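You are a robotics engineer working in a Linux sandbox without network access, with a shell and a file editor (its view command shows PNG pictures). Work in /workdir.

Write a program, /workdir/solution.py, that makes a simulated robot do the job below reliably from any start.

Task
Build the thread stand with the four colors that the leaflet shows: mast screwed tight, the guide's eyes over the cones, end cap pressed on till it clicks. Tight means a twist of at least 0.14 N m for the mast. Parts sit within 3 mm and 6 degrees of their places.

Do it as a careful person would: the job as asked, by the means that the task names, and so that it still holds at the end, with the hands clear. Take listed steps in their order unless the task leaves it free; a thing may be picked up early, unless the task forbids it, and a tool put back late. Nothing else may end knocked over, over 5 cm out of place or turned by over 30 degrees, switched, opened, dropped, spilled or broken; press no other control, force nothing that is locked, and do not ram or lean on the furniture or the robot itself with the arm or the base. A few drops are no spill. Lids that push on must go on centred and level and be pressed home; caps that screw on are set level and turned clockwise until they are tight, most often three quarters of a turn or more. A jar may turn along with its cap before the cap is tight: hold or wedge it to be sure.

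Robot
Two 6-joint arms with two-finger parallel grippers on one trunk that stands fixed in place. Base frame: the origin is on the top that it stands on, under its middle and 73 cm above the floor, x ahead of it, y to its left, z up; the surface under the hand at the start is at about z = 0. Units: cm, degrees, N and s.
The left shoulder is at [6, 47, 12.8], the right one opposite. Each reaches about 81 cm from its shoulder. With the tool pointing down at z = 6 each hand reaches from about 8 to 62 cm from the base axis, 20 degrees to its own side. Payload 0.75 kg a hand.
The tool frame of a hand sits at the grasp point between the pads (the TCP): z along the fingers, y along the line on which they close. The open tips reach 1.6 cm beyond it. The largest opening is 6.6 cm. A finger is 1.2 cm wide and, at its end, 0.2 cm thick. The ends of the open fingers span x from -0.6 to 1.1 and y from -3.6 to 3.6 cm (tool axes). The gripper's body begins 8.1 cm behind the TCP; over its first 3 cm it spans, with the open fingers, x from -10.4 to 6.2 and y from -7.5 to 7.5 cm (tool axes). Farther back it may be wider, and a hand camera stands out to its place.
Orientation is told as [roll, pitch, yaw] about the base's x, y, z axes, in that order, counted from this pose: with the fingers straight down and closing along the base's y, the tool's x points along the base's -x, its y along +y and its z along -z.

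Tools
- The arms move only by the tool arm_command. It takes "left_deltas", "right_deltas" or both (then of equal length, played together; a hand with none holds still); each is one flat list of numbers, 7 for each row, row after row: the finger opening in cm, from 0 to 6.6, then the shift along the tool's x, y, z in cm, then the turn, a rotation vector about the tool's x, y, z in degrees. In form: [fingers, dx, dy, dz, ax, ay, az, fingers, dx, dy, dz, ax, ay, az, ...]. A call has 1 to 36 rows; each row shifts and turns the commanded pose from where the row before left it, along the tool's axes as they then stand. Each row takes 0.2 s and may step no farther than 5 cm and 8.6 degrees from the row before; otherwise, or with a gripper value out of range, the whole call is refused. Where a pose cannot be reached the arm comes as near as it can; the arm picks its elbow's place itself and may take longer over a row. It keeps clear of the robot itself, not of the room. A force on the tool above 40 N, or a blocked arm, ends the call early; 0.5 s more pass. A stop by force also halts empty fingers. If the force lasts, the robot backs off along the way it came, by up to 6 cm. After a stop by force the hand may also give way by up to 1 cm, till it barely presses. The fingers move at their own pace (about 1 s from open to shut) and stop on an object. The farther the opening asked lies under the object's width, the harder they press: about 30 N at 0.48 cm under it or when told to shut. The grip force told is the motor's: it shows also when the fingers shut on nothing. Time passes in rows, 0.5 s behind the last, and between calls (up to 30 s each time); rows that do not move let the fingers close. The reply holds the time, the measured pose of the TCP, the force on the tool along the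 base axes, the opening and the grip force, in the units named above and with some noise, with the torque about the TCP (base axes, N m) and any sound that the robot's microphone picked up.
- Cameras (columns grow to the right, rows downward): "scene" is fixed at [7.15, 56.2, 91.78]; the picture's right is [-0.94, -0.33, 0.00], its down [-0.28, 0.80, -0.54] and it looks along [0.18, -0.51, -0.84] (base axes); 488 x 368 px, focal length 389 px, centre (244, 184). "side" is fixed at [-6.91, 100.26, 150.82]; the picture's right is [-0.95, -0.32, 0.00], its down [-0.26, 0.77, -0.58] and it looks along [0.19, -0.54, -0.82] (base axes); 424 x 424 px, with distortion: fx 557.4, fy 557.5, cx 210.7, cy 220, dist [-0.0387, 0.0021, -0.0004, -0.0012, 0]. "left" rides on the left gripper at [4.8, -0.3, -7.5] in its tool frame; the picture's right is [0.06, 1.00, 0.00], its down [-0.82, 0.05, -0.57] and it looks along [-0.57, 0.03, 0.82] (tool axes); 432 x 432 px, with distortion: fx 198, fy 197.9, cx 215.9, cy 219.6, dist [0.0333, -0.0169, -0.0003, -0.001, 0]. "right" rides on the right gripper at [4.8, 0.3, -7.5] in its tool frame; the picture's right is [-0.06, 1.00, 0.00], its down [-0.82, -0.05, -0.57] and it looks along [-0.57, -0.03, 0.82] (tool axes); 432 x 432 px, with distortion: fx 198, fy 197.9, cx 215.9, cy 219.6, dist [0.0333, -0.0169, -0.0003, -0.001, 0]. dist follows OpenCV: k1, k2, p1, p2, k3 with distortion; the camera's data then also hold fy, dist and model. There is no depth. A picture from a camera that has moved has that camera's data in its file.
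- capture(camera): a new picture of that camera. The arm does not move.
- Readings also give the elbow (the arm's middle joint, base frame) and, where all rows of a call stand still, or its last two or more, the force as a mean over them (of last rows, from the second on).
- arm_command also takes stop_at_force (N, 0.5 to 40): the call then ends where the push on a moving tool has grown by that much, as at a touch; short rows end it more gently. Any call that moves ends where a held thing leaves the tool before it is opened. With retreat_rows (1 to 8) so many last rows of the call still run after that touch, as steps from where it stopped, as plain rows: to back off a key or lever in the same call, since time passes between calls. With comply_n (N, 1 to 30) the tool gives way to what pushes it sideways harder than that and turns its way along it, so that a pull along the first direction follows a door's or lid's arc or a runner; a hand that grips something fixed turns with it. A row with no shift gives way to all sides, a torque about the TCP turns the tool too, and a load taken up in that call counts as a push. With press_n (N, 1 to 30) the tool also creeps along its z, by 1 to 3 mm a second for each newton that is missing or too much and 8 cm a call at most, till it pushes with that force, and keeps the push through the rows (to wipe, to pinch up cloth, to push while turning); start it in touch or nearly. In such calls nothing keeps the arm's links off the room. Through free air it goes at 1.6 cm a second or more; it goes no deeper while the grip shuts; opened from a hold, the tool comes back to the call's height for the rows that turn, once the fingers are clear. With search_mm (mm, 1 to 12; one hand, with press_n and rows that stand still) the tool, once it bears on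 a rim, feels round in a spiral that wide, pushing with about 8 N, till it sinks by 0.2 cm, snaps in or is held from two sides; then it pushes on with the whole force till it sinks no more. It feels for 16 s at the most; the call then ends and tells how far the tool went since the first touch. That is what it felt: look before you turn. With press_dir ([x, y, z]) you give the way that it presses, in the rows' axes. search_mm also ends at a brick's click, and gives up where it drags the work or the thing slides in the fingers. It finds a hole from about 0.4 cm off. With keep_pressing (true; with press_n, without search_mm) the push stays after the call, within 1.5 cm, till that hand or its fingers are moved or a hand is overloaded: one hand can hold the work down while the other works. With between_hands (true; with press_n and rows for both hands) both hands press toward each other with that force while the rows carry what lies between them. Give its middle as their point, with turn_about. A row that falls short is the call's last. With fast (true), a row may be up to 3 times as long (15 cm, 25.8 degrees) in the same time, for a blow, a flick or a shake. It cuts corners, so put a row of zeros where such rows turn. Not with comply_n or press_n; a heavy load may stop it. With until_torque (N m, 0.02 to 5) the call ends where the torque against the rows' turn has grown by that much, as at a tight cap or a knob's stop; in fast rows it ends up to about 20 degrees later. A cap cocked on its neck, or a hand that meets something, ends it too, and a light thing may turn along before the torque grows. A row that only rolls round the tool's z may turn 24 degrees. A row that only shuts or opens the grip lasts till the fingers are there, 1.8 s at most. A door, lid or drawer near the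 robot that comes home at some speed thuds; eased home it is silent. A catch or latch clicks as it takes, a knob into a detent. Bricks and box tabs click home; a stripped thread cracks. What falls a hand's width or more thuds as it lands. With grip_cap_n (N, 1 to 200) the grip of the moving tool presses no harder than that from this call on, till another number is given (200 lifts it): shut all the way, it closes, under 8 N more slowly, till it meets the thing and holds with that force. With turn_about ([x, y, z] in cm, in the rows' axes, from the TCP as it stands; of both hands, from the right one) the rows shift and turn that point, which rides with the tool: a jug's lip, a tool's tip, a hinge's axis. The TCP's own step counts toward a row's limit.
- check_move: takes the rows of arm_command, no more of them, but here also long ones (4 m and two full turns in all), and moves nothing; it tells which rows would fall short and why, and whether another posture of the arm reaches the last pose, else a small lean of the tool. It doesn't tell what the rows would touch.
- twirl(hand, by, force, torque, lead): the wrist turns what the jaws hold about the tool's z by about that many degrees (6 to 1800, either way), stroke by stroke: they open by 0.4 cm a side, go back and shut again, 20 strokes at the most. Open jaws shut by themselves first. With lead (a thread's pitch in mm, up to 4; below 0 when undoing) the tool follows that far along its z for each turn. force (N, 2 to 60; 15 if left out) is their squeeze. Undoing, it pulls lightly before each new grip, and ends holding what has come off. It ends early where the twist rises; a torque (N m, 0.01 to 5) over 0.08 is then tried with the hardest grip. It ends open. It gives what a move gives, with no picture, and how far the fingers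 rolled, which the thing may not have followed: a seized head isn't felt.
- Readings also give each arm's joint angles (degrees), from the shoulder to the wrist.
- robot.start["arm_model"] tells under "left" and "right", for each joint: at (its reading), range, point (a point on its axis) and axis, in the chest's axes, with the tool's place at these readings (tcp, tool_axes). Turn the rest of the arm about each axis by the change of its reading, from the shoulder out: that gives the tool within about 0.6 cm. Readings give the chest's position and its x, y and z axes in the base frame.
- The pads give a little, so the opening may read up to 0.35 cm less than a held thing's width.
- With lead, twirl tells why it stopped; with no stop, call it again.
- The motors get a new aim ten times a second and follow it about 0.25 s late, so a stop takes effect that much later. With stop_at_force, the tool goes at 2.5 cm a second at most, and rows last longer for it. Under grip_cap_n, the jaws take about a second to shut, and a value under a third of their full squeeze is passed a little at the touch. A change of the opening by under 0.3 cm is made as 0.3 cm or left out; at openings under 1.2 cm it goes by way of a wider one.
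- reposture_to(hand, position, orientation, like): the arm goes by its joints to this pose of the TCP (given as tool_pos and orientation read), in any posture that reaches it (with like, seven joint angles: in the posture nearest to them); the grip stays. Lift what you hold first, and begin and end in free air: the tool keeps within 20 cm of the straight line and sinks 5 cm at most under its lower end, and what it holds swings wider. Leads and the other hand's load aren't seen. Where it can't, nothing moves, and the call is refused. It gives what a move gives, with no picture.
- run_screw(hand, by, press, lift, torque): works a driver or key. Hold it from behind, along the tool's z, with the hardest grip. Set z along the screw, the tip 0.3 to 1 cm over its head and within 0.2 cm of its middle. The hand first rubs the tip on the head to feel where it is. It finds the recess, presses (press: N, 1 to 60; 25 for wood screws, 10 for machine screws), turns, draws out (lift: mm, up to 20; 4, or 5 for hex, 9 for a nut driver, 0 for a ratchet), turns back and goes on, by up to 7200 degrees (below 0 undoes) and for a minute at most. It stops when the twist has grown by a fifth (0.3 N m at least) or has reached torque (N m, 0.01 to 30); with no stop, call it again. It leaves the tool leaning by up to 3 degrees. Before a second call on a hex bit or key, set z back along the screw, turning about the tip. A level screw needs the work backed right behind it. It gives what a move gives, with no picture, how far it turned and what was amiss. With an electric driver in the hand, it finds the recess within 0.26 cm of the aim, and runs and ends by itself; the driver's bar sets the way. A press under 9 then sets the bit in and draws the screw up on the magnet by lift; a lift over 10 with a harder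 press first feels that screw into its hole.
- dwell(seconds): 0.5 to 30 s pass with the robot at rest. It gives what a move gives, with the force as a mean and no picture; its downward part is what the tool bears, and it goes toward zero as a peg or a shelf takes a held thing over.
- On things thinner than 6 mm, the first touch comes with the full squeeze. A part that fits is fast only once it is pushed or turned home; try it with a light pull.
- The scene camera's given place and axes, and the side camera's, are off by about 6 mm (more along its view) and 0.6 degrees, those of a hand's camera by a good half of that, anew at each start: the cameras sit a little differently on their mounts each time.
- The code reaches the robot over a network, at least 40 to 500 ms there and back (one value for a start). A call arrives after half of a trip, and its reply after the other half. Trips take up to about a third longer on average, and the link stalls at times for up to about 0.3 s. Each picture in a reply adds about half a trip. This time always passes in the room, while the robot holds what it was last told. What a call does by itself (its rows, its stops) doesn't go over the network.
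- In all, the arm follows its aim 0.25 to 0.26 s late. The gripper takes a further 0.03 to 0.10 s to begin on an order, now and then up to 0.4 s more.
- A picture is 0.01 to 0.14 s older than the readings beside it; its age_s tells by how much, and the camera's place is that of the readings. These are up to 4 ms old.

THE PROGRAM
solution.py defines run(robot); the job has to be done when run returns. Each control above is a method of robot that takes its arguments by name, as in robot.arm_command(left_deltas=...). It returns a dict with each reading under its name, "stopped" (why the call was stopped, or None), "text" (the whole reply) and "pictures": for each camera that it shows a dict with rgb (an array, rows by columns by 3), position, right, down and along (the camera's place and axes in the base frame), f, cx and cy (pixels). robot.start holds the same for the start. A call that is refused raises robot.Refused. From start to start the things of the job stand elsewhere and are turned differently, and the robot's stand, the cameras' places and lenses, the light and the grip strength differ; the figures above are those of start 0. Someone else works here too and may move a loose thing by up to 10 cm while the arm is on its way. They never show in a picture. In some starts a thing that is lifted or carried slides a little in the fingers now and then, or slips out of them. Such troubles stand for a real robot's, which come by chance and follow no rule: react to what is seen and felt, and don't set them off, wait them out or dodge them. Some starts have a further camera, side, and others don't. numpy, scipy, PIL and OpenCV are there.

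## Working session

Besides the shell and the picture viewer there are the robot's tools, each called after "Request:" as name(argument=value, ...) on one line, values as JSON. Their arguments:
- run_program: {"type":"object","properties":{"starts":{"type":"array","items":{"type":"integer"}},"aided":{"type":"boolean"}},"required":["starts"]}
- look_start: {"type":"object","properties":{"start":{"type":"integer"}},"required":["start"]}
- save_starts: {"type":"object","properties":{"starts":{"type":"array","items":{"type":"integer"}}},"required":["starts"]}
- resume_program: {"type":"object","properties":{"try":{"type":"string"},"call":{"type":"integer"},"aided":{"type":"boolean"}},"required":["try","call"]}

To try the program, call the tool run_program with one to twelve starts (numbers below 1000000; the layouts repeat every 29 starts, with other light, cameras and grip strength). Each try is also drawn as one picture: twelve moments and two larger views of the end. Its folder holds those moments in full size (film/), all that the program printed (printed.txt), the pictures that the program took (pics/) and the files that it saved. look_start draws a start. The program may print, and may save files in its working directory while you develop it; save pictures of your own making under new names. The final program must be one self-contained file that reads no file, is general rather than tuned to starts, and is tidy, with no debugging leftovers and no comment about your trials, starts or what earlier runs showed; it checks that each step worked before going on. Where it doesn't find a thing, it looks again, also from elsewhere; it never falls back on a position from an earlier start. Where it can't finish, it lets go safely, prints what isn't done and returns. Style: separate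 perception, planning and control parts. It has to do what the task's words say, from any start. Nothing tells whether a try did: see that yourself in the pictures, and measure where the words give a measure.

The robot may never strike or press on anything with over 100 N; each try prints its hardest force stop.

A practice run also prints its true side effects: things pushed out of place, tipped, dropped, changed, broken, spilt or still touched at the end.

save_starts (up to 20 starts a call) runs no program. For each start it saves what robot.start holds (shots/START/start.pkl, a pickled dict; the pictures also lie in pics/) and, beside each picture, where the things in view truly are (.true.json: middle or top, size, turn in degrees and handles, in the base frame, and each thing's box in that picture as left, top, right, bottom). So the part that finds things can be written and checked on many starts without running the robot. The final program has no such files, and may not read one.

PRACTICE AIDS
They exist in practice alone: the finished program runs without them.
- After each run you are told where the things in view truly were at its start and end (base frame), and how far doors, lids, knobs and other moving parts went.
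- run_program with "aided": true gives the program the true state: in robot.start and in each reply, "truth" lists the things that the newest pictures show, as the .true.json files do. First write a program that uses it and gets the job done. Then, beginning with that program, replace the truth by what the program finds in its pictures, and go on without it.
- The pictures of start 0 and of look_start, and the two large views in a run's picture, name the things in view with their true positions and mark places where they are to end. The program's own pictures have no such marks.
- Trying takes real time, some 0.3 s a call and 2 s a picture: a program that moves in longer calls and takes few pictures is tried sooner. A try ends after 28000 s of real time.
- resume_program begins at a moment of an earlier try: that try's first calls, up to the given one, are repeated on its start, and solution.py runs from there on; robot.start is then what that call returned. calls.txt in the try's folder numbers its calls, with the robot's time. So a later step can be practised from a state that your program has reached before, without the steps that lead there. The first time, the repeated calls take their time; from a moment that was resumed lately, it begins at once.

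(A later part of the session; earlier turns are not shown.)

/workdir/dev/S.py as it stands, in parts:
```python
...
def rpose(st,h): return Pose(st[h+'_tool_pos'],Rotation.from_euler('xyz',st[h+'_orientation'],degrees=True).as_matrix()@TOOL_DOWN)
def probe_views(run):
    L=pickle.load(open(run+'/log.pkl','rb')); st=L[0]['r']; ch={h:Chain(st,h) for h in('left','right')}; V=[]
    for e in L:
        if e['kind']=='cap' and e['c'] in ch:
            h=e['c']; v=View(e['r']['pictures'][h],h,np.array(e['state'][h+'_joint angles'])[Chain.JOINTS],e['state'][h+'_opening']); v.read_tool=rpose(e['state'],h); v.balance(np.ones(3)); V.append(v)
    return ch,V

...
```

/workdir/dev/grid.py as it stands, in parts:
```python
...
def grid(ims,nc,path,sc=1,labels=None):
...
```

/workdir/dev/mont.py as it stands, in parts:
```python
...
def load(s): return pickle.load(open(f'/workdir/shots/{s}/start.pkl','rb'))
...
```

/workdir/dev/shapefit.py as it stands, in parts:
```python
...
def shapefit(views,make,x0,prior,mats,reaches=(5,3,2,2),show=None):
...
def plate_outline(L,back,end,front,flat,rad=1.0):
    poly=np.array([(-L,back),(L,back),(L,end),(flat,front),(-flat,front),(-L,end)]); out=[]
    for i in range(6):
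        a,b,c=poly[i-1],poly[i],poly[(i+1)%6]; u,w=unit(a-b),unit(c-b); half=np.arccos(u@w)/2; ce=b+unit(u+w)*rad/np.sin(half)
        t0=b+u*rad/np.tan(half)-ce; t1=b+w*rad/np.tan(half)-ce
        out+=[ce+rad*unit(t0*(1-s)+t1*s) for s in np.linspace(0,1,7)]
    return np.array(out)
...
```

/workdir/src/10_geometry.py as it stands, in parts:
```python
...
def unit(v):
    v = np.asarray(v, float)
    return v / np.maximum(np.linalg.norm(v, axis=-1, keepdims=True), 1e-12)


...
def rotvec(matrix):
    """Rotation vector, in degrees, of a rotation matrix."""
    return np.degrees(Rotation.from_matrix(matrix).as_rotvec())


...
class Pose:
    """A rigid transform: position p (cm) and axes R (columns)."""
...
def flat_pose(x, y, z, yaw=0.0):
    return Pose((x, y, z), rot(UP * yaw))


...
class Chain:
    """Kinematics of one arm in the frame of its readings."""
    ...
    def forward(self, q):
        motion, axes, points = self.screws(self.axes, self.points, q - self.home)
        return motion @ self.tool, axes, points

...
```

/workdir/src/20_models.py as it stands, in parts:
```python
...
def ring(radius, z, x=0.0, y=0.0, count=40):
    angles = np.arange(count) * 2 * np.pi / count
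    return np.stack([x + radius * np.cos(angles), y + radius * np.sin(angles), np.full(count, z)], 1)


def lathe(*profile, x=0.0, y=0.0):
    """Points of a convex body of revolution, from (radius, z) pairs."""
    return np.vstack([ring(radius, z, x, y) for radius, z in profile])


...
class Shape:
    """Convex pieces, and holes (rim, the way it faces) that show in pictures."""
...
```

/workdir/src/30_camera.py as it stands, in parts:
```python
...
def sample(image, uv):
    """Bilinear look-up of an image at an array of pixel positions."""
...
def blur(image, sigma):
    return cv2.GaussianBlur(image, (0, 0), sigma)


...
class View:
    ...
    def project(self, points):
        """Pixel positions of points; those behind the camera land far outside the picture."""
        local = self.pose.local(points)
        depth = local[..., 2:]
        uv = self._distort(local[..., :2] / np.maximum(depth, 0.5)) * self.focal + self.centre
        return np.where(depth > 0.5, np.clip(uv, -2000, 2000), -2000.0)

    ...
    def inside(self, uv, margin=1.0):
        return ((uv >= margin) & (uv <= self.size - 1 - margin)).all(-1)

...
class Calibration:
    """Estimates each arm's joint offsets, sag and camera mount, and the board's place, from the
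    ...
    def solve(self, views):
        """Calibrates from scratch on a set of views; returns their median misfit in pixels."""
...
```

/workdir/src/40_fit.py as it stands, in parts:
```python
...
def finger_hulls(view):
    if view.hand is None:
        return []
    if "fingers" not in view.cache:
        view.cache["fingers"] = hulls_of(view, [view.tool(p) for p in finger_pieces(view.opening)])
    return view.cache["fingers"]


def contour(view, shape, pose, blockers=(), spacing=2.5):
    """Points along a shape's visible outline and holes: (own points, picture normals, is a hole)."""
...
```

```bash
cd /workdir && cat dev/S.py dev/build.py dev/shapefit.py dev/kin.py dev/probe_lib.py dev/t9.py dev/truth.py
```

```text
import sys,glob,pickle,time; sys.path.insert(0,'/workdir/dev')
for _f in sorted(glob.glob('/workdir/src/*.py')): exec(compile(open(_f).read(),_f,'exec'))
from grid import grid
np.set_printoptions(suppress=True,linewidth=200,precision=2)
def rpose(st,h): return Pose(st[h+'_tool_pos'],Rotation.from_euler('xyz',st[h+'_orientation'],degrees=True).as_matrix()@TOOL_DOWN)
def probe_views(run):
    L=pickle.load(open(run+'/log.pkl','rb')); st=L[0]['r']; ch={h:Chain(st,h) for h in('left','right')}; V=[]
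    for e in L:
        if e['kind']=='cap' and e['c'] in ch:
            h=e['c']; v=View(e['r']['pictures'][h],h,np.array(e['state'][h+'_joint angles'])[Chain.JOINTS],e['state'][h+'_opening']); v.read_tool=rpose(e['state'],h); v.balance(np.ones(3)); V.append(v)
    return ch,V

def shot_views(s):
    st=pickle.load(open(f'/workdir/shots/{s}/start.pkl','rb')); ch={h:Chain(st,h) for h in('left','right')}; V=[]
    for h in ch:
        v=View(st['pictures'][h],h,np.array(st[h+'_joint angles'])[Chain.JOINTS],st[h+'_opening']); v.read_tool=rpose(st,h); v.balance(np.ones(3)); V.append(v)
    return ch,V
def bgr(v,sc=1,gain=1):
    im=np.clip(v.colour*gain,0,255).astype(np.uint8)[:,:,::-1].copy()
    return im if sc==1 else cv2.resize(im,None,fx=sc,fy=sc,interpolation=cv2.INTER_CUBIC)
def dots(im,uv,col,sc=1):
    for u in np.reshape(uv,(-1,2)):
        x,y=np.round((u+.5)*sc-.5).astype(int)
        if 0<=x<im.shape[1] and 0<=y<im.shape[0]: im[y:y+1+(sc>1.5),x:x+1+(sc>1.5)]=col
import glob,sys
def text(extra=()):
    return '\n\n'.join(open(f).read().rstrip('\n')+'\n' for f in sorted(glob.glob('/workdir/src/*.py'))+list(extra)).replace('\n\n\n\n','\n\n\n')
if __name__=='__main__':
    open('/workdir/solution.py','w').write(text(sys.argv[1:]))
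from S import *
from scipy.spatial import cKDTree
def shapefit(views,make,x0,prior,mats,reaches=(5,3,2,2),show=None):
    x=np.array(x0,float); prior=np.array(prior,float)
    for reach in reaches:
        obs=[]; shape,pose=make(x)
        for v in views:
            P,n,hole=contour(v,shape,pose,[(c,s) for c,s in finger_hulls(v)])
            if len(P)<10: continue
            uv=v.project(pose(P)); off,q=find_edges(v,uv,n,v.share(*mats),reach); k=q>0.3
            obs.append((v,(uv+n*off[:,None])[k],q[k]))
        def res(x):
            shape,pose=make(x); o=[]
            for v,m,q in obs:
                P,n,hole=contour(v,shape,pose,(),1.0); uv=v.project(pose(P)); i=cKDTree(uv).query(m)[1]; o.append(np.sum((m-uv[i])*n[i],1)*q)
            return np.concatenate(o)
        r=res(x); Jm=np.stack([(res(x+np.eye(len(x))[i]*.02)-r)/.02 for i in range(len(x))],1); dx=np.zeros(len(x))
        for _ in range(5):
            w=1/(1+((r+Jm@dx)/(reach*.25))**2)**2*(np.abs(Jm).max(1)<60); dx=-np.linalg.solve(Jm.T@(Jm*w[:,None])+np.diag(prior**-2),Jm.T@(r*w)+(x-x0)/prior**2)
        x+=dx
    print('n',len(r),'med',np.median(np.abs(r+Jm@dx)).round(2),x)
    if show is not None:
        shape,pose=make(x)
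        for v,m,q in sorted(obs,key=lambda o:-len(o[1]))[:2]:
            P,n,hole=contour(v,shape,pose,finger_hulls(v)); uv=v.project(pose(P)); c=(uv.min(0)+uv.max(0))/2; h=(uv.max(0)-uv.min(0)).max()/2+8; sc=190/h
            M=np.array([[sc,0,190-c[0]*sc],[0,sc,190-c[1]*sc]]); im=cv2.warpAffine(bgr(v,1,1.3),M,(380,380),flags=cv2.INTER_CUBIC)
            dots(im,(uv-c)*sc+190,(255,0,255)); dots(im,(m-c)*sc+190,(255,255,0)); show.append(im)
    return x
def plate_outline(L,back,end,front,flat,rad=1.0):
    poly=np.array([(-L,back),(L,back),(L,end),(flat,front),(-flat,front),(-L,end)]); out=[]
    for i in range(6):
        a,b,c=poly[i-1],poly[i],poly[(i+1)%6]; u,w=unit(a-b),unit(c-b); half=np.arccos(u@w)/2; ce=b+unit(u+w)*rad/np.sin(half)
        t0=b+u*rad/np.tan(half)-ce; t1=b+w*rad/np.tan(half)-ce
        out+=[ce+rad*unit(t0*(1-s)+t1*s) for s in np.linspace(0,1,7)]
    return np.array(out)
if __name__=='__main__':
  show=[]
  ch,V=probe_views('runs/005_start18'); C=Calibration(ch); C.solve(V); ox,oy=C.x[-3]-34.5,C.x[-2]-2
  near=lambda p,d,VV=V:[v for v in VV if np.linalg.norm(v.pose.p-p)<d and v.inside(v.project(np.array(p,float)),10)]
  for p in ([34.8,24,3],[26,24,3]):
    shapefit(near(p,26),lambda x:(Shape([lathe((x[2],0),(x[2],x[3])),lathe((x[4],x[3]),(x[5],x[6]))],[(ring(x[7],x[6]),UP)]),Pose((x[0],x[1],.9))),[p[0]+ox,p[1]+oy,2.5,.3,1.9,1.6,4.1,.35],[1]*8,['yellow'],show=show if p[0]>30 else None)
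  p=[26,-28.5,6]
  shapefit(near(p,34),lambda x:(Shape([lathe((x[2],x[3]),(x[4],x[5]))]),Pose((x[0],x[1],.9))),[p[0]+ox,p[1]+oy,2.6,1,1.8,9.2],[1]*6,['red'],show=show)
  p=[35,-19.5,6]
  shapefit(near(p,30),lambda x:(Shape([lathe((x[2],x[3]),(x[4],x[5])),lathe((2.2,0),(x[6],x[7]))],[(ring(x[8],x[7]),UP)]),Pose((x[0],x[1],.9))),[p[0]+ox,p[1]+oy,2.6,1,1.8,9.2,1.2,10.4,.75],[1]*9,['beige','table','white'],show=show)
  p=[42.3,39.1,2]
  shapefit(near(p,30),lambda x:(Shape([lathe((x[2],0),(x[3],x[4]))]),Pose((x[0],x[1],.9))),[p[0]+ox,p[1]+oy,1.1,1.1,2],[1]*5,['black','slate'],show=show)
  p=[27,41.8,21]
  shapefit(near(p,22),lambda x:(Shape([lathe((x[2],x[3]),(x[2],x[4]))]),Pose((x[0],x[1],0))),[p[0]+ox,p[1]+oy,1.3,20,22.2],[1]*5,['black','slate'],show=show)
  def base(x):
    o=plate_outline(*x[3:8],x[9]); return Shape([np.vstack([np.c_[o,np.full(len(o),z)] for z in (0,x[8])])]),flat_pose(x[0],x[1],.9,-90+x[2]*3)
  def guide(x):
    return Shape([block((-x[3],x[3]),(-x[3],x[3]),(0,x[4])),block((-x[5],x[5]),(-x[6],0),(0,x[7])),block((-x[8],x[8]),(-x[6]-x[9],-x[6]+x[9]),(0,x[7]))],[(ring(x[10],x[4]),UP)]),flat_pose(x[0],x[1],.9,-90+x[2]*3)
  shapefit(V[:16],base,[29.8+ox,2+oy,0,15,-5.9,1.5,5.9,3,1.2,1],[1]*10,['slate','black'],show=show)
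  shapefit(near([43,2,2],30),guide,[46+ox,2+oy,0,1.3,1.4,.6,5,1.2,12,.5,.42],[1]*11,['white'],show=show)
  ch,V=probe_views('runs/004_start12'); C=Calibration(ch); C.solve(V); ox,oy=C.x[-3]-34.5,C.x[-2]-2
  shapefit(V[::3],base,[29.8+ox,2+oy,0,15,-5.9,1.5,5.9,3,1.2,1],[1]*10,['slate','black'])
  shapefit(V[::3],guide,[46+ox,2+oy,0,1.3,1.4,.6,5,1.2,12,.5,.42],[1]*11,['white'])
  grid(show,5,'v/m.png')
from geo import *
J=[0,1,3,4,5,6]
def rod(a,t):
    K=np.array([[0,-a[2],a[1]],[a[2],0,-a[0]],[-a[1],a[0],0]]); return np.eye(3)+np.sin(t)*K+(1-np.cos(t))*K@K
class Kin:
    def __init__(s,start,h):
        m=start['arm_model'][h]; s.at=np.array(m['at'])[J]; s.pt=np.array(m['point'])[J]+start['chest position']; s.ax=np.array(m['axis'])[J]; s.ax/=np.linalg.norm(s.ax,axis=1)[:,None]
        s.tcp=np.array(m['tcp'])+start['chest position']; s.R=np.array(m['tool_axes']).T; s.rng=np.array(m['range'])[J]
    def fk(s,q):
        R=np.eye(3);t=np.zeros(3);A=[];P=[]
        for a,p,d in zip(s.ax,s.pt,np.radians(q-s.at)):
            A.append(R@a);P.append(R@p+t); r=rod(a,d); t=t+R@(p-r@p); R=R@r
        return R@s.tcp+t,R@s.R,np.array(A),np.array(P)
    def ik(s,p,R,q):
        q=q.copy()
        for _ in range(30):
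            p0,R0_,A,P=s.fk(q); e=np.r_[p-p0,20*Rot.from_matrix(R@R0_.T).as_rotvec()]
            if np.abs(e).max()<1e-4: break
            Jm=np.vstack([np.cross(A,p0-P).T,20*A.T]); q+=np.degrees(np.linalg.solve(Jm.T@Jm+1e-3*np.eye(6),Jm.T@e))
        return q
import numpy as np, time, pickle
from scipy.spatial.transform import Rotation as Rot
R0=np.diag([-1.,1,-1])
def ori2R(o): return Rot.from_euler('xyz',o,degrees=True).as_matrix()@R0
def tool(yaw,tilt=0,roll=0): return Rot.from_euler('xyz',[roll,-tilt,yaw],degrees=True).as_matrix()@R0
LOG=[]
class A:
    def __init__(s,robot):
        s.r=robot; s.last=robot.start
        s.cmd={h:(np.array(s.last[h+'_tool_pos'],float),ori2R(s.last[h+'_orientation'])) for h in('left','right')}
        LOG.append(dict(kind='start',r=robot.start))
    def go(s,h,p,R,g=6.6,step=3.0,still=0,**k):
        p0,Ra=s.cmd[h]; p=np.array(p,float)
        rv=Rot.from_matrix(Ra.T@R).as_rotvec()
        n=int(max(1,np.ceil(np.linalg.norm(p-p0)/step),np.ceil(np.degrees(np.linalg.norm(rv))/8)))
        rows=[];Rc=Ra
        for i in range(n):
            rows+=[g,*(Rc.T@(p-p0)/n),*np.degrees(rv/n)]
            Rc=Rc@Rot.from_rotvec(rv/n).as_matrix()
        rows+=[g,0,0,0,0,0,0]*still
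        s.last=s.r.arm_command(**{h+'_deltas':[float(x) for x in rows]},**k)
        s.cmd[h]=(p,R)
        L=s.last
        note('go',h,np.round(p,2),'->',L[h+'_tool_pos'],L[h+'_orientation'],'F',L[h+'_contact_force'],'g',L[h+'_opening'],L[h+'_gripper_force'],L['stopped'],L['clock'])
        LOG.append(dict(kind='go',h=h,p=p,R=R,r=L))
        return L
    def cap(s,c):
        r=s.r.capture(camera=c); LOG.append(dict(kind='cap',c=c,r=r,state=s.last)); return r
def save(): pickle.dump(LOG,open('log.pkl','wb'))
def note(*a):
    with open('note.txt','a') as f: print(*a,file=f)
from S import *
ch,V=probe_views('runs/005_start18'); C=Calibration(ch); C.solve(V)
def look(v,target,half,n=380,gain=1.6):
    """virtual camera aimed at the target, z up; ticks each cm at the target's distance"""
    t=np.array(target,float); a=unit(t-v.pose.p); r=unit(cross(a,UP)); u=cross(r,a)
    s=np.linspace(-half,half,n); P=t+s[None,:,None]*r-s[:,None,None]*u
    uv=v.project(P).astype(np.float32); im=cv2.remap(v.rgb,uv,None,cv2.INTER_CUBIC)
    im=np.clip(255*(np.clip(im,0,255)*gain/255)**0.8,0,255).astype(np.uint8)[:,:,::-1].copy()
    for k in range(-int(half),int(half)+1):
        x=int((k/half+1)*(n-1)/2); cv2.line(im,(x,n-8),(x,n),(0,255,255)); cv2.line(im,(0,x),(8,x),(0,255,255))
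    cv2.putText(im,'el %.0f'%np.degrees(np.arcsin(-a[2])),(n-60,15),0,.5,(0,255,255))
    return im
if __name__=='__main__':
    o=np.array([-0.27,-0.05,0])
    ims=[look(V[13],o+[34.8,24,3],3.5),look(V[25],o+[34.8,24,3],3.5),look(V[16],o+[42.3,39.1,1.9],2),look(V[6],o+[33.5,2,3],3),look(V[35],o+[30,4,5],5),
     look(V[18],o+[27,41.8,22.5],3),look(V[21],o+[27,41.8,22.5],3),look(V[23],o+[27,41.8,4],4),look(V[10],o+[45,2,2],3),look(V[9],o+[40.5,11,1.5],3),
     look(V[29],o+[35,-19.5,8],5),look(V[33],o+[26,-19.5,5.5],6.5),look(V[28],o+[26,-28.5,7],6),look(V[6],o+[27,5.5,5.5],4),look(V[34],o+[27,-2,5],5)]
    grid(ims,5,'v/m.png')
import json,glob,pickle
def truth(s):
    T={}
    for f in glob.glob(f'/workdir/shots/{s}/pics/*.true.json'):
        for t in json.load(open(f))['things']: T[(t['name'],tuple(t['centre']))]=t
    return [T[k] for k in sorted(T)]
if __name__=='__main__':
  for s in range(40):
    T=truth(s)
    if not T: continue
    sh={'cone holder':'H','cone stand base':'BASE','end cap':'cap','green work board':'brd','thread guide':'G','peg block':'peg'}
    o=[]
    for t in T:
        n=sh.get(t['name'],t['name'].replace(' thread cone',''))
        if n=='peg': continue
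        c=t['centre']
        x=f"{n}({c[0]:.0f},{c[1]:.0f}"
        if n in('BASE','G','leaflet','mast'): x+=f",y{t['yaw']:.0f}"
        if t['tilt']: x+=f",TILT{t['tilt']}"
        o.append(x+')')
    print(s,' '.join(o))
```

View /workdir/start0/pics/000_scene.png

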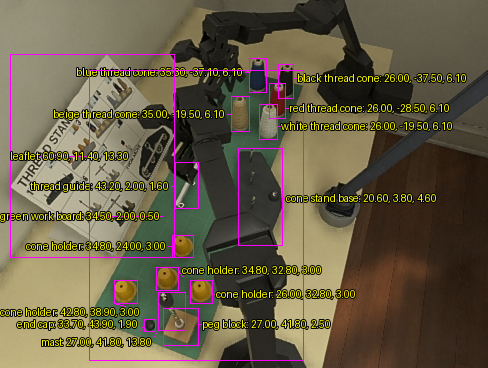

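```bash
cd /workdir && python3 dev/truth.py | head -29; cat shots/0/pics/*scene*.true.json | head -c 3000; python3 dev/t9.py; cat dev/grid.py
```

```text
0 beige(35,-20) black(26,-38) blue(35,-37) H(26,33) H(35,24) H(35,33) H(43,39) BASE(21,4,y110,TILT6) cap(34,44) brd(34,2) leaflet(61,11,y-86) mast(27,42,y-90) red(26,-28) G(43,2,y-90) white(26,-20)
1 beige(35,-20) black(26,-38) blue(35,-35) H(26,24) H(35,24) H(40,34) H(42,43) BASE(25,4,y70) cap(47,27) brd(34,2) leaflet(61,16,y-87) mast(27,42,y-90) red(26,-28) G(44,-10,y-90) white(44,-30)
2 beige(35,-10) black(37,-27) blue(35,-18) H(26,34) H(35,34) H(42,35) H(44,43) BASE(23,13,y-57,TILT3) cap(44,52) brd(34,12) leaflet(61,20,y-89) mast(27,52,y-90) red(26,-18) G(44,16,y90) white(45,-15)
3 beige(35,-24) black(34,-56,TILT96) blue(41,-34) H(26,19) H(35,19) H(43,32) H(44,24) BASE(26,-3,y-113) cap(40,40) brd(34,-3) leaflet(61,7,y-90) mast(27,37,y-90) red(26,-34) G(43,-3,y-90) white(26,-24)
4 beige(35,-20) black(31,-40) blue(40,-35) H(26,24) H(26,33) H(35,24) H(38,44) BASE(26,1,y-76) cap(43,28) brd(34,2) leaflet(64,5,y-90) mast(27,42,y-90) red(26,-28) G(43,2,y-90) white(26,-20)
5 beige(35,-20) black(38,-39) blue(43,-25) H(26,33) H(35,24) H(36,44) H(44,26) BASE(27,2,y92) cap(44,40) brd(34,2) leaflet(63,5,y-89) mast(27,42,y-90) red(26,-28) G(43,2,y-90) white(26,-20)
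6 beige(35,-20) black(34,-52,TILT96) blue(39,-35) H(26,24) H(35,24) H(40,40) H(43,30) BASE(22,2,y-123,TILT4) cap(35,32) brd(34,2) leaflet(60,11,y-90) mast(27,42,y-90) red(26,-28) G(43,2,y-90) white(26,-20)
7 beige(36,-20) black(40,-38) blue(46,-25) H(34,29) H(34,21) H(35,48,TILT15) H(44,43) BASE(23,-0,y130,TILT2) cap(33,39) brd(35,2) leaflet(62,15,y-85) mast(27,41,y-89) red(27,-29) G(44,23,y91) white(31,-40)
8 beige(35,-14) black(33,-36) blue(40,-26) H(26,29) H(26,38) H(35,29) H(43,53,TILT15) BASE(30,7,y-90) cap(45,38) brd(34,7) leaflet(62,19,y-87) mast(27,47,y-90) red(26,-24) G(43,7,y-90) white(26,-14)
9 beige(35,-14) black(44,-26) blue(33,-25) H(26,29) H(26,38) H(35,27) H(43,51) BASE(30,7,y-90) cap(40,43) brd(34,7) leaflet(60,23,y-88) mast(27,47,y-90) red(26,-24) G(43,7,y-90) white(47,-17)
10 beige(35,-20) black(26,-38) blue(44,-26) H(26,33) H(35,24) H(36,33) H(44,34) BASE(23,0,y123,TILT2) cap(43,27) brd(34,2) leaflet(61,19,y-85) mast(27,42,y-90) red(26,-28) G(43,2,y-90) white(37,-39)
11 beige(35,-20) black(32,-42) blue(33,-32) H(26,33) H(35,24) H(40,47) H(44,37) BASE(26,2,y72) cap(42,28) brd(34,2) leaflet(63,14,y-90) mast(27,42,y-90) red(26,-28) G(43,5,y-93) white(44,-29)
12 beige(34,-18) black(39,-38) blue(38,-28) H(26,24) H(36,22) H(42,43) H(46,25) BASE(30,2,y-90) cap(47,33) brd(34,2) leaflet(62,6,y-93) mast(27,42,y-90) red(26,-28) G(43,2,y-90) white(26,-20)
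13 beige(35,-20) black(46,-25) blue(33,-51,TILT96) H(35,33) H(35,24) H(35,42) H(45,40) BASE(26,3,y89) cap(44,31) brd(34,2) leaflet(63,9,y-89) mast(27,42,y-90) red(26,-28) G(43,2,y-90) white(26,-20)
14 beige(35,-20) black(33,-51,TILT96) blue(35,-31) H(26,24) H(35,24) H(43,46) H(45,35) BASE(25,1,y100) cap(36,44) brd(34,2) leaflet(62,11,y-87) mast(27,42,y-90) red(26,-28) G(40,-0,y92) white(45,-25)
15 beige(35,-10) black(26,-28) blue(43,-17) H(26,34) H(26,43) H(35,34) H(45,53) BASE(23,11,y-118,TILT4) cap(44,47) brd(34,12) leaflet(60,25,y-90) mast(27,52,y-90) red(26,-18) G(43,12,y-90) white(34,-31)
16 beige(35,-20) black(38,-29) blue(39,-38) H(26,24) H(35,24) H(36,44) H(43,38) BASE(30,2,y-90) cap(43,49,TILT86) brd(34,2) leaflet(63,17,y-88) mast(27,42,y-90) red(26,-28) G(43,2,y-90) white(26,-20)
17 beige(36,-19) black(27,-37) blue(37,-37) H(27,24) H(35,32) H(35,24) H(46,32) BASE(20,1,y56,TILT4) cap(39,39) brd(35,2) leaflet(62,17,y-88) mast(28,42,y-90) red(27,-28) G(44,2,y-90) white(27,-19)
18 beige(35,-20) black(37,-40) blue(45,-26) H(26,24) H(35,24) H(35,33) H(43,32) BASE(30,2,y-90) cap(42,39) brd(34,2) leaflet(63,15,y-89) mast(27,42,y-90) red(26,-28) G(43,2,y-90) white(26,-20)
19 beige(35,-20) black(47,-21) blue(32,-42) H(35,24) H(35,33) H(42,38) H(43,31) BASE(23,2,y84) cap(40,48,TILT30) brd(34,2) leaflet(62,13,y-91) mast(27,42,y-90) red(26,-28) G(36,3,y91) white(43,-31)
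20 beige(35,-20) black(36,-36) blue(35,-28) H(35,24) H(40,48,TILT15) H(42,30) H(45,37) BASE(30,2,y-90) cap(34,32) brd(34,2) leaflet(62,16,y-88) mast(27,42,y-90) red(26,-28) G(44,5,y-96) white(26,-20)
21 beige(35,-24) black(39,-37) blue(44,-28) H(26,19) H(35,17) H(39,28) H(45,37) BASE(30,-3,y-90) cap(33,40) brd(34,-3) leaflet(61,11,y-90) mast(27,37,y-90) red(26,-34) G(44,-4,y96) white(26,-24)
23 beige(35,-10) black(42,-14) blue(36,-28) H(27,42) H(34,8) H(43,51) H(47,40) BASE(23,14,y92) cap(36,56) brd(35,12) leaflet(62,16,y-93) mast(28,51,y-90) red(26,-19) G(44,11,y-90) white(26,-10)
24 beige(35,-20) black(38,-30) blue(44,-22) H(26,33) H(36,22) H(36,48,TILT16) H(44,37) BASE(30,2,y-90) cap(43,44) brd(34,2) leaflet(64,17,y-90) mast(27,42,y-90) red(26,-28) G(44,-1,y-97) white(26,-20)
25 beige(35,-24) black(35,-44) blue(45,-26) H(26,19) H(26,28) H(35,19) H(46,32) BASE(30,-3,y-90) cap(45,38) brd(34,-3) leaflet(62,12,y-89) mast(27,37,y-90) red(26,-34) G(43,-3,y-90) white(26,-24)
26 beige(35,-14) black(35,-33) blue(44,-19) H(26,29) H(26,38) H(35,29) H(41,45) BASE(24,9,y115,TILT3) cap(46,35) brd(34,7) leaflet(62,22,y-87) mast(27,47,y-102) red(26,-24) G(43,7,y-90) white(26,-14)
27 beige(35,-20) black(46,-22) blue(33,-38) H(26,24) H(26,33) H(35,24) H(41,33) BASE(30,2,y-90) cap(21,18) brd(34,2) leaflet(62,22,y-93) mast(27,42,y-90) red(26,-28) G(43,2,y-90) white(26,-20)
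28 beige(35,-20) black(39,-38) blue(35,-28) H(35,24) H(35,40) H(43,36) H(44,27) BASE(30,2,y-90) cap(24,50) brd(34,2) leaflet(60,18,y-89) mast(27,42,y-90) red(26,-28) G(43,2,y-90) white(43,-26)
29 beige(35,-20) black(26,-38) blue(35,-37) H(26,33) H(35,24) H(35,33) H(43,39) BASE(21,4,y110,TILT6) cap(34,44) brd(34,2) leaflet(61,11,y-86) mast(27,42,y-90) red(26,-28) G(43,2,y-90) white(26,-20)
{"time_s": 0.0, "things": [{"name": "cone stand base", "centre": [20.6, 3.8, 4.6], "size": [30.0, 11.8, 7.8], "yaw": 110.0, "tilt": 6, "foot_top_z": [-0.1, 9.3], "box": [238, 148, 282, 245]}, {"name": "cone holder", "centre": [42.8, 38.9, 3.0], "size": [5.3, 5.0, 4.1], "yaw": 33.0, "tilt": 0, "foot_top_z": [0.9, 5.0], "box": [114, 280, 137, 303]}, {"name": "cone holder", "centre": [26.0, 32.8, 3.0], "size": [5.3, 5.0, 4.1], "yaw": -90.0, "tilt": 0, "foot_top_z": [0.9, 5.0], "box": [190, 280, 212, 303]}, {"name": "cone holder", "centre": [34.8, 24.0, 3.0], "size": [5.3, 5.0, 4.1], "yaw": -90.0, "tilt": 0, "foot_top_z": [0.9, 5.0], "box": [172, 235, 193, 257]}, {"name": "cone holder", "centre": [34.8, 32.8, 3.0], "size": [5.3, 5.0, 4.1], "yaw": -90.0, "tilt": 0, "foot_top_z": [0.9, 5.0], "box": [156, 267, 178, 290]}, {"name": "blue thread cone", "centre": [35.3, -37.1, 6.1], "size": [5.6, 5.3, 10.4], "yaw": -91.0, "tilt": 0, "foot_top_z": [0.9, 11.3], "box": [249, 58, 266, 92]}, {"name": "white thread cone", "centre": [26.0, -19.5, 6.1], "size": [5.6, 5.3, 10.4], "yaw": -90.0, "tilt": 0, "foot_top_z": [0.9, 11.3], "box": [259, 104, 277, 139]}, {"name": "black thread cone", "centre": [26.0, -37.5, 6.1], "size": [5.6, 5.3, 10.4], "yaw": -90.0, "tilt": 0, "foot_top_z": [0.9, 11.3], "box": [278, 64, 293, 98]}, {"name": "beige thread cone", "centre": [35.0, -19.5, 6.1], "size": [5.6, 5.3, 10.4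], "yaw": -90.0, "tilt": 0, "foot_top_z": [0.9, 11.3], "box": [231, 96, 249, 131]}, {"name": "thread guide", "centre": [43.2, 2.0, 1.6], "size": [24.4, 8.3, 1.4], "yaw": -90.0, "tilt": 0, "foot_top_z": [0.9, 2.3], "box": [175, 162, 198, 208]}, {"name": "mast", "centre": [27.0, 41.8, 13.8], "size": [2.6, 2.6, 22.5], "yaw": -90.0, "tilt": 0, "foot_top_z": [2.5, 25.0], "box": [158, 292, 185, 330]}, {"name": "end cap", "centre": [33.7, 43.9, 1.9], "size": [2.2, 2.2, 2.0], "yaw": 61.0, "tilt": 0, "foot_top_z": [0.9, 2.9], "box": [144, 319, 155, 331]}, {"name": "green work board", "centre": [34.5, 2.0, 0.5], "size": [90.0, 27.0, 0.9], "yaw": -90.0, "tilt": 0, "foot_top_z": [0.0, 0.9], "box": [89, 70, 303, 360]}, {"name": "red thread cone", "centre": [26.0, -28.5, 6.1], "size": [5.6, 5.3, 10.4], "yaw": -90.0, "tilt": 0, "foot_top_z": [0.9, 11.3], "box": [269, 83, 285, 118]}, {"name": "leaflet", "centre": [60.9, 11.4, 13.3], "size": [42.0, 19.3, 26.5], "yaw": -86.0, "tilt": 0, "foot_top_z": [0.0, 26.5], "box": [10, 54, 174, 257]}, {"name": "peg block", "centre": [27.0, 41.8, 2.5], "size": [6.0, 6.0, 3.2], "yaw": -90.0, "tilt": 0, "foot_top_z": [0.9, 4.1], "box": [163, 308, 198, 345]}]}import cv2, numpy as np, sys
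def grid(ims,nc,path,sc=1,labels=None):
    out=[]
    for i,im in enumerate(ims):
        if isinstance(im,str): 
            lab=im.split('/')[-1][:-4]; im=cv2.imread(im)
        else: lab=str(i)
        if labels: lab=str(labels[i])
        if sc!=1: im=cv2.resize(im,None,fx=sc,fy=sc,interpolation=cv2.INTER_CUBIC)
        im=np.ascontiguousarray(im)
        cv2.putText(im,lab,(5,16),0,0.55,(0,255,255),1); out.append(im)
    H=max(i.shape[0] for i in out);W=max(i.shape[1] for i in out)
    out=[cv2.copyMakeBorder(i,0,H-i.shape[0],0,W-i.shape[1],0) for i in out]
    while len(out)%nc: out.append(out[0]*0)
    cv2.imwrite(path,np.vstack([np.hstack(out[i:i+nc]) for i in range(0,len(out),nc)]))
if __name__=='__main__':
    grid(sys.argv[3:],int(sys.argv[1]),'/workdir/v/m.png',float(sys.argv[2]))
```

View /workdir/v/m.png

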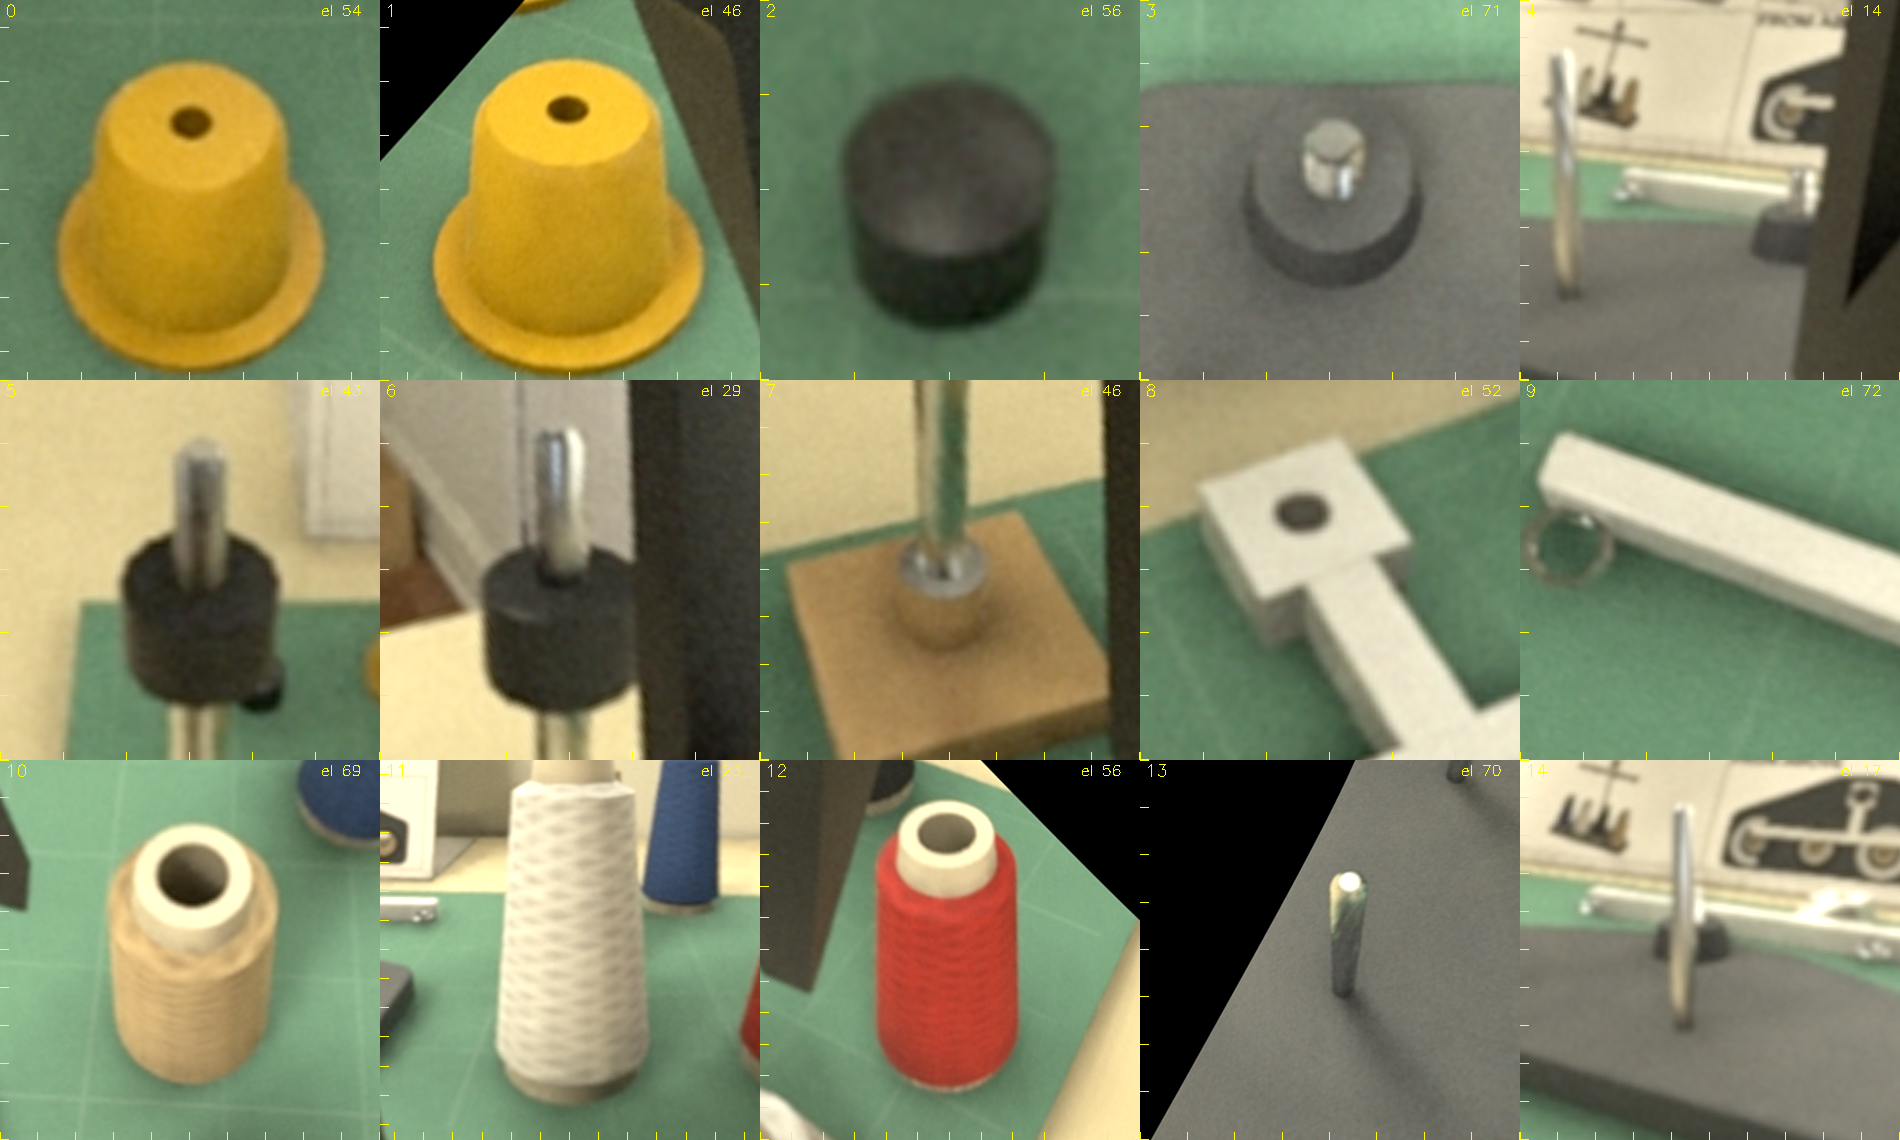

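```bash
cd /workdir && cat > dev/t11.py <<'E'
from shapefit import *
from scipy.optimize import minimize
def grad(v):
    if 'g' not in v.cache:
        t=blur(np.log(v.colour+25),0.7); v.cache['g']=np.concatenate([cv2.Sobel(t,cv2.CV_32F,1,0)[...,None].mean(2),cv2.Sobel(t,cv2.CV_32F,0,1)[...,None].mean(2)],2)/8
    return v.cache['g']
def escore(views,shape,pose):
    s=0;n=0
    for v in views:
        P,nn,h=contour(v,shape,pose,finger_hulls(v),1.0)
        if len(P)==0: continue
        g=sample(grad(v),v.project(pose(P))); e=np.sqrt(np.abs((g*nn).sum(1))+.002); s+=e.sum(); n+=len(e)
    return s/max(n,1)
def rimscore(views,pts,tan):
    s=0;n=0
    for v in views:
        uv=v.project(pts); t=unit(v.project(pts+.01*tan)-uv); k=v.inside(uv,4)
        g=sample(grad(v),uv); e=np.sqrt(np.abs(g[:,0]*t[:,1]-g[:,1]*t[:,0])+.002); s+=e[k].sum(); n+=k.sum()
    return s/max(n,1)
def circ(views,r,z,x,y,pose):
    P=ring(r,z,x,y); return rimscore(views,pose(P),(np.roll(P,-1,0)-np.roll(P,1,0))@pose.R.T)
def opt(f,x0,st=.1):
    x0=np.array(x0,float); r=minimize(lambda x:-f(x),x0,method='Nelder-Mead',options=dict(initial_simplex=np.vstack([x0,x0+st*np.eye(len(x0))]),xatol=.003,fatol=1e-5)); return r.x
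if __name__=='__main__':
  for run,sel in (('runs/005_start18',slice(0,16)),('runs/004_start12',slice(0,96,1))):
    ch,V=probe_views(run); C=Calibration(ch); C.solve(V); ox,oy=C.x[-3]-34.5,C.x[-2]-2
    def base(x):
        o=plate_outline(*x[3:8],x[9]); return Shape([np.vstack([np.c_[o,np.full(len(o),z)] for z in (0,x[8])])]),flat_pose(x[0],x[1],.9,-90+x[2]*3)
    VV=V[sel]
    x=shapefit(VV[:16] if '005' in run else VV[::3],base,[29.8+ox,2+oy,0,15,-5.9,.85,5.9,3,1.45,1.35],[1]*10,['slate','black']); B=base(x)[1]
    for u in (-11.2,-3.7,3.7,11.2):
        W=[v for v in VV if np.linalg.norm(v.pose.p-B([u,-2.5,5]))<26 and v.inside(v.project(B([u,-2.5,5])),20)][:20]
        f=lambda x:escore(W,Shape([lathe((x[2],1.5),(x[2],7.7),x=x[0],y=x[1])]),B)
        g=[(f([u+a,-2.5+b,.3]),u+a,-2.5+b) for a in np.arange(-.4,.41,.2) for b in np.arange(-.6,.61,.2)]
        _,a,b=max(g); print('pin',len(W),opt(f,[a,b,.3],.05).round(3))
    W=[v for v in VV if np.linalg.norm(v.pose.p-B([0,3.7,3]))<24 and v.inside(v.project(B([0,3.7,3])),20)][:20]
    print('boss top',len(W),opt(lambda x:circ(W,*x,B),[1.35,2.5,0,3.7]))
    print('stud',opt(lambda x:escore(W,Shape([lathe((x[2],2.5),(x[2],x[3]),x=x[0],y=x[1])]),B),[0,3.7,.42,3.8]))
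  ch,V=probe_views('runs/005_start18'); C=Calibration(ch); C.solve(V); ox,oy=C.x[-3]-34.5,C.x[-2]-2
  near=lambda p,d,VV=V:[v for v in VV if np.linalg.norm(v.pose.p-p)<d and v.inside(v.project(np.array(p,float)),10)]
  for p in ([26,-28.5],[35,-19.5],[26,-19.5]):
    W=near(p+[11],24); B=Pose((p[0]+ox,p[1]+oy,.9))
    for z in (10.4,11): print('cone hole',len(W),opt(lambda x:circ(W,*x,B),[.75,z,0,0]),'rim',opt(lambda x:circ(W,*x,B),[1.25,z,0,0]))
  W=near([27,41.8,23],20); B=Pose((27+ox,41.8+oy,2.5))
  print('collar+tip',len(W),opt(lambda x:escore(W,Shape([lathe((x[2],x[3]),(x[2],x[4]),x=x[0],y=x[1]),lathe((x[5],x[4]),(x[5],x[6]),x=x[0],y=x[1])]),B),[0,0,1.25,18.3,20,.38,22.5]))
  W=near([27,41.8,5],30)
  print('nut top',len(W),opt(lambda x:circ(W,*x,B),[.9,2,0,0]))
E
cd dev && cd .. && time PYTHONPATH=dev python3 dev/t11.py
```

```text
Traceback (most recent call last):
  File "/workdir/dev/t11.py", line 1, in <module>
    from shapefit import *
  File "/workdir/dev/shapefit.py", line 1, in <module>
    from S import *
  File "/workdir/dev/S.py", line 2, in <module>
    for _f in sorted(glob.glob('/workdir/src/*.py')): exec(compile(open(_f).read(),_f,'exec'))
                                                      ~~~~^^^^^^^^^^^^^^^^^^^^^^^^^^^^^^^^^^^^
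  File "/workdir/src/00_head.py", line 4, in <module>
    import cv2
ModuleNotFoundError: No module named 'cv2'

real	0m0.036s
user	0m0.021s
sys	0m0.013s
```

```bash
cd /workdir && time python3 dev/t11.py
```

```text
n 1888 med 0.17 [29.54  1.87  0.07 14.99 -5.9   0.87  5.89  2.97  1.45  1.43]
pin 7 [-11.22  -2.54   0.28]
pin 8 [-3.7  -2.52  0.27]
pin 7 [ 3.69 -2.52  0.28]
pin 2 [11.22 -2.53  0.3 ]
boss top 8 [1.28 2.54 0.13 3.75]
stud [0.   3.75 0.38 3.87]
n 3978 med 0.17 [29.91  2.    0.08 14.96 -5.91  0.86  5.85  3.02  1.5   1.31]
pin 20 [-11.27  -2.54   0.27]
pin 19 [-3.76 -2.57  0.26]
pin 20 [ 3.76 -2.58  0.26]
pin 20 [11.27 -2.55  0.27]
boss top 5 [ 1.13  2.52 -0.01  3.73]
stud [-0.02  3.75  0.34  4.07]
cone hole 4 [ 0.68 11.1   0.11 -0.01] rim [ 1.31 10.09  0.14 -0.05]
cone hole 4 [ 0.68 11.1   0.11 -0.01] rim [ 1.17 11.07  0.13 -0.03]
cone hole 4 [ 0.67 11.    0.12 -0.03] rim [ 0.67 11.01  0.11 -0.03]
cone hole 4 [ 0.67 11.01  0.11 -0.03] rim [ 1.17 11.04  0.1  -0.01]
cone hole 6 [ 0.73 10.27  0.43 -0.04] rim [ 0.67 10.04  0.19  0.45]
cone hole 6 [ 0.68 11.06  0.09 -0.07] rim [ 1.21 10.97  0.19 -0.03]
collar+tip 4 [-0.12 -0.13  1.25 18.26 19.93  0.48 22.62]
nut top 4 [ 0.76  1.9  -0.07  0.14]
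real	0m13.221s
user	0m12.397s
sys	0m0.978s
```

```bash
cd /workdir && python3 - <<'E'
import pickle,numpy as np,sys
sys.path.insert(0,'dev')
from S import *
st=pickle.load(open('shots/0/start.pkl','rb'))
for h in ('left','right'):
    print(h); 
    for k,v in st['arm_model'][h].items(): print(' ',k,v)
for s in (1,2,5,9,12):
    st=pickle.load(open(f'shots/{s}/start.pkl','rb')); c=Chain(st,'left'); print(s,c.shoulder,c.reach,c.wrist,st['chest position'],list(st['pictures']))
L=pickle.load(open('runs/004_start12/log.pkl','rb')); st=L[0]['r']; ch={h:Chain(st,h) for h in('left','right')}
E=[]
for e in L:
    if e['kind']=='go':
        h=e['h']; r=e['r']; T=ch[h].forward(np.array(r[h+'_joint angles'])[Chain.JOINTS])[0]; P=rpose(r,h); E.append(np.r_[T.p-P.p,rotvec(T.R@P.R.T)])
print(np.abs(E).mean(0),np.abs(E).max(0))
print(L[5]['r']['text'] if L[5]['kind']=='go' else L[4]['r']['text'])
E
ls runs/004_start12 runs/004_start12/film
```

```text
left
  at [51.37, 13.17, 0.0, 70.88, 0.04, 96.79, 50.89]
  range [[-175.0, 175.0], [-104.0, 70.0], [0.0, 0.0], [2.0, 178.0], [-175.0, 175.0], [-105.0, 126.0], [-175.0, 175.0]]
  point [[6.0, 47.0, -4.8], [6.0, 47.0, 0.0], [6.0, 47.0, 0.0], [13.89, 37.13, 27.86], [26.31, 21.59, 29.93], [32.52, 13.82, 30.97], [32.42, 13.94, 20.49]]
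  axis [[0.0, 0.0, -1.0], [0.7811, 0.6243, 0.0], [0.0, 0.0, 0.0], [0.7811, 0.6243, 0.0], [-0.621, 0.7769, -0.1036], [0.7812, 0.6243, -0.0007], [0.0098, -0.0111, 0.9999]]
  slides [False, False, False, False, False, False, False]
  tcp [32.33, 14.04, 10.99]
  tool_axes [[-0.9999, 0.0076, 0.009], [0.0077, 0.9999, 0.011], [-0.009, 0.0111, -0.9999]]
right
  at [54.4, 31.05, 0.0, 43.04, 0.06, 106.93, 54.08]
  range [[-175.0, 175.0], [-104.0, 70.0], [0.0, 0.0], [2.0, 178.0], [-175.0, 175.0], [-105.0, 126.0], [-175.0, 175.0]]
  point [[6.0, -47.0, -4.8], [6.0, -47.0, 0.0], [6.0, -47.0, 0.0], [17.98, -30.27, 22.63], [29.17, -14.63, 28.12], [34.77, -6.81, 30.86], [34.65, -6.96, 20.39]]
  axis [[0.0, 0.0, 1.0], [-0.8131, 0.5821, 0.0], [0.0, 0.0, 0.0], [-0.8131, 0.5821, 0.0], [0.5598, 0.782, 0.2742], [-0.8133, 0.5818, 0.001], [-0.0112, -0.0138, -0.9998]]
  slides [False, False, False, False, False, False, False]
  tcp [34.55, -7.09, 10.89]
  tool_axes [[-0.9999, -0.005, 0.0105], [-0.0052, 0.9999, -0.0138], [-0.0104, -0.0138, -0.9999]]
1 [ 5.97 46.99 12.8 ] 60.58812833090383 [ -0.01  -0.   -19.97] [-0.01, -0.01, 12.8] ['scene', 'right', 'left', 'side']
2 [ 5.99 47.   12.8 ] 60.58905194808001 [ -0.01   0.   -19.97] [-0.01, -0.0, 12.8] ['scene', 'right', 'left', 'side']
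5 [ 6.   46.99 12.8 ] 60.58299009027762 [ -0.    -0.   -19.97] [0.0, -0.01, 12.8] ['scene', 'right', 'left', 'side']
9 [ 6.01 47.   12.8 ] 60.59158902111861 [ -0.01  -0.   -19.97] [0.01, 0.0, 12.8] ['scene', 'right', 'left', 'side']
12 [ 5.98 47.01 12.8 ] 60.58822578751831 [ -0.     0.   -19.97] [-0.0, 0.01, 12.8] ['scene', 'right', 'left', 'side']
[0.02 0.02 0.02 0.04 0.03 0.05] [0.06 0.08 0.08 0.15 0.12 0.15]
clock: 6.7
left_tool_pos: [32.33, 22.2, 18.73]
left_orientation: [-0.4, -30.2, -52.2]
left_contact_force: [-2.5, 3.7, -2.6]
left_torque: [-0.17, -0.05, 0.06]
left_opening: 6.59
left_gripper_force: 0.1
left_joint angles: [39.5, -16.4, 0.0, 120.5, 9.3, 46.9, -17.4]
left_elbow: [3.89, 48.79, 43.29]
right_tool_pos: [38.04, -29.93, 29.35]
right_orientation: [0.0, 0.9, 0.0]
right_contact_force: [3.3, 1.6, -0.9]
right_torque: [-0.03, -0.02, -0.02]
right_opening: 6.59
right_gripper_force: 0.0
right_joint angles: [27.8, 2.8, 0.0, 74.1, 0.4, 104.0, 27.9]
right_elbow: [12.5, -43.5, 42.5]
left joints allow a turn about the tool's z of: [150.0, -190.0]
chest position: [-0.0, 0.01, 12.8]
chest axes: [[1.0, 0.0, 0.0], [0.0, 1.0, 0.0], [0.0, 0.0, 1.0]]
runs/004_start12:
calls.txt
film
film.png
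log.pkl
pics
printed.txt
solution.py

runs/004_start12/film:
00_0s.png
01_16s.png
02_41s.png
03_58s.png
04_76s.png
05_96s.png
06_123s.png
07_145s.png
08_173s.png
09_204s.png
10_257s.png
11_297s.png
```

```bash
cd /workdir && python3 - <<'E'
import sys
sys.path.insert(0,'dev')
from S import *
import glob
ims=[]
for s in (0,3,5):
    st=pickle.load(open(f'shots/{s}/start.pkl','rb'))
    for c in ('scene','side'):
        if c in st['pictures']:
            im=st['pictures'][c]['rgb']; im=(255*(np.clip(im/255*1.5,0,1))**.6).astype(np.uint8)[:,:,::-1]; ims.append(im)
grid(ims[:4],2,'v/m.png',1.9)
E
```

```text
(no output)
```

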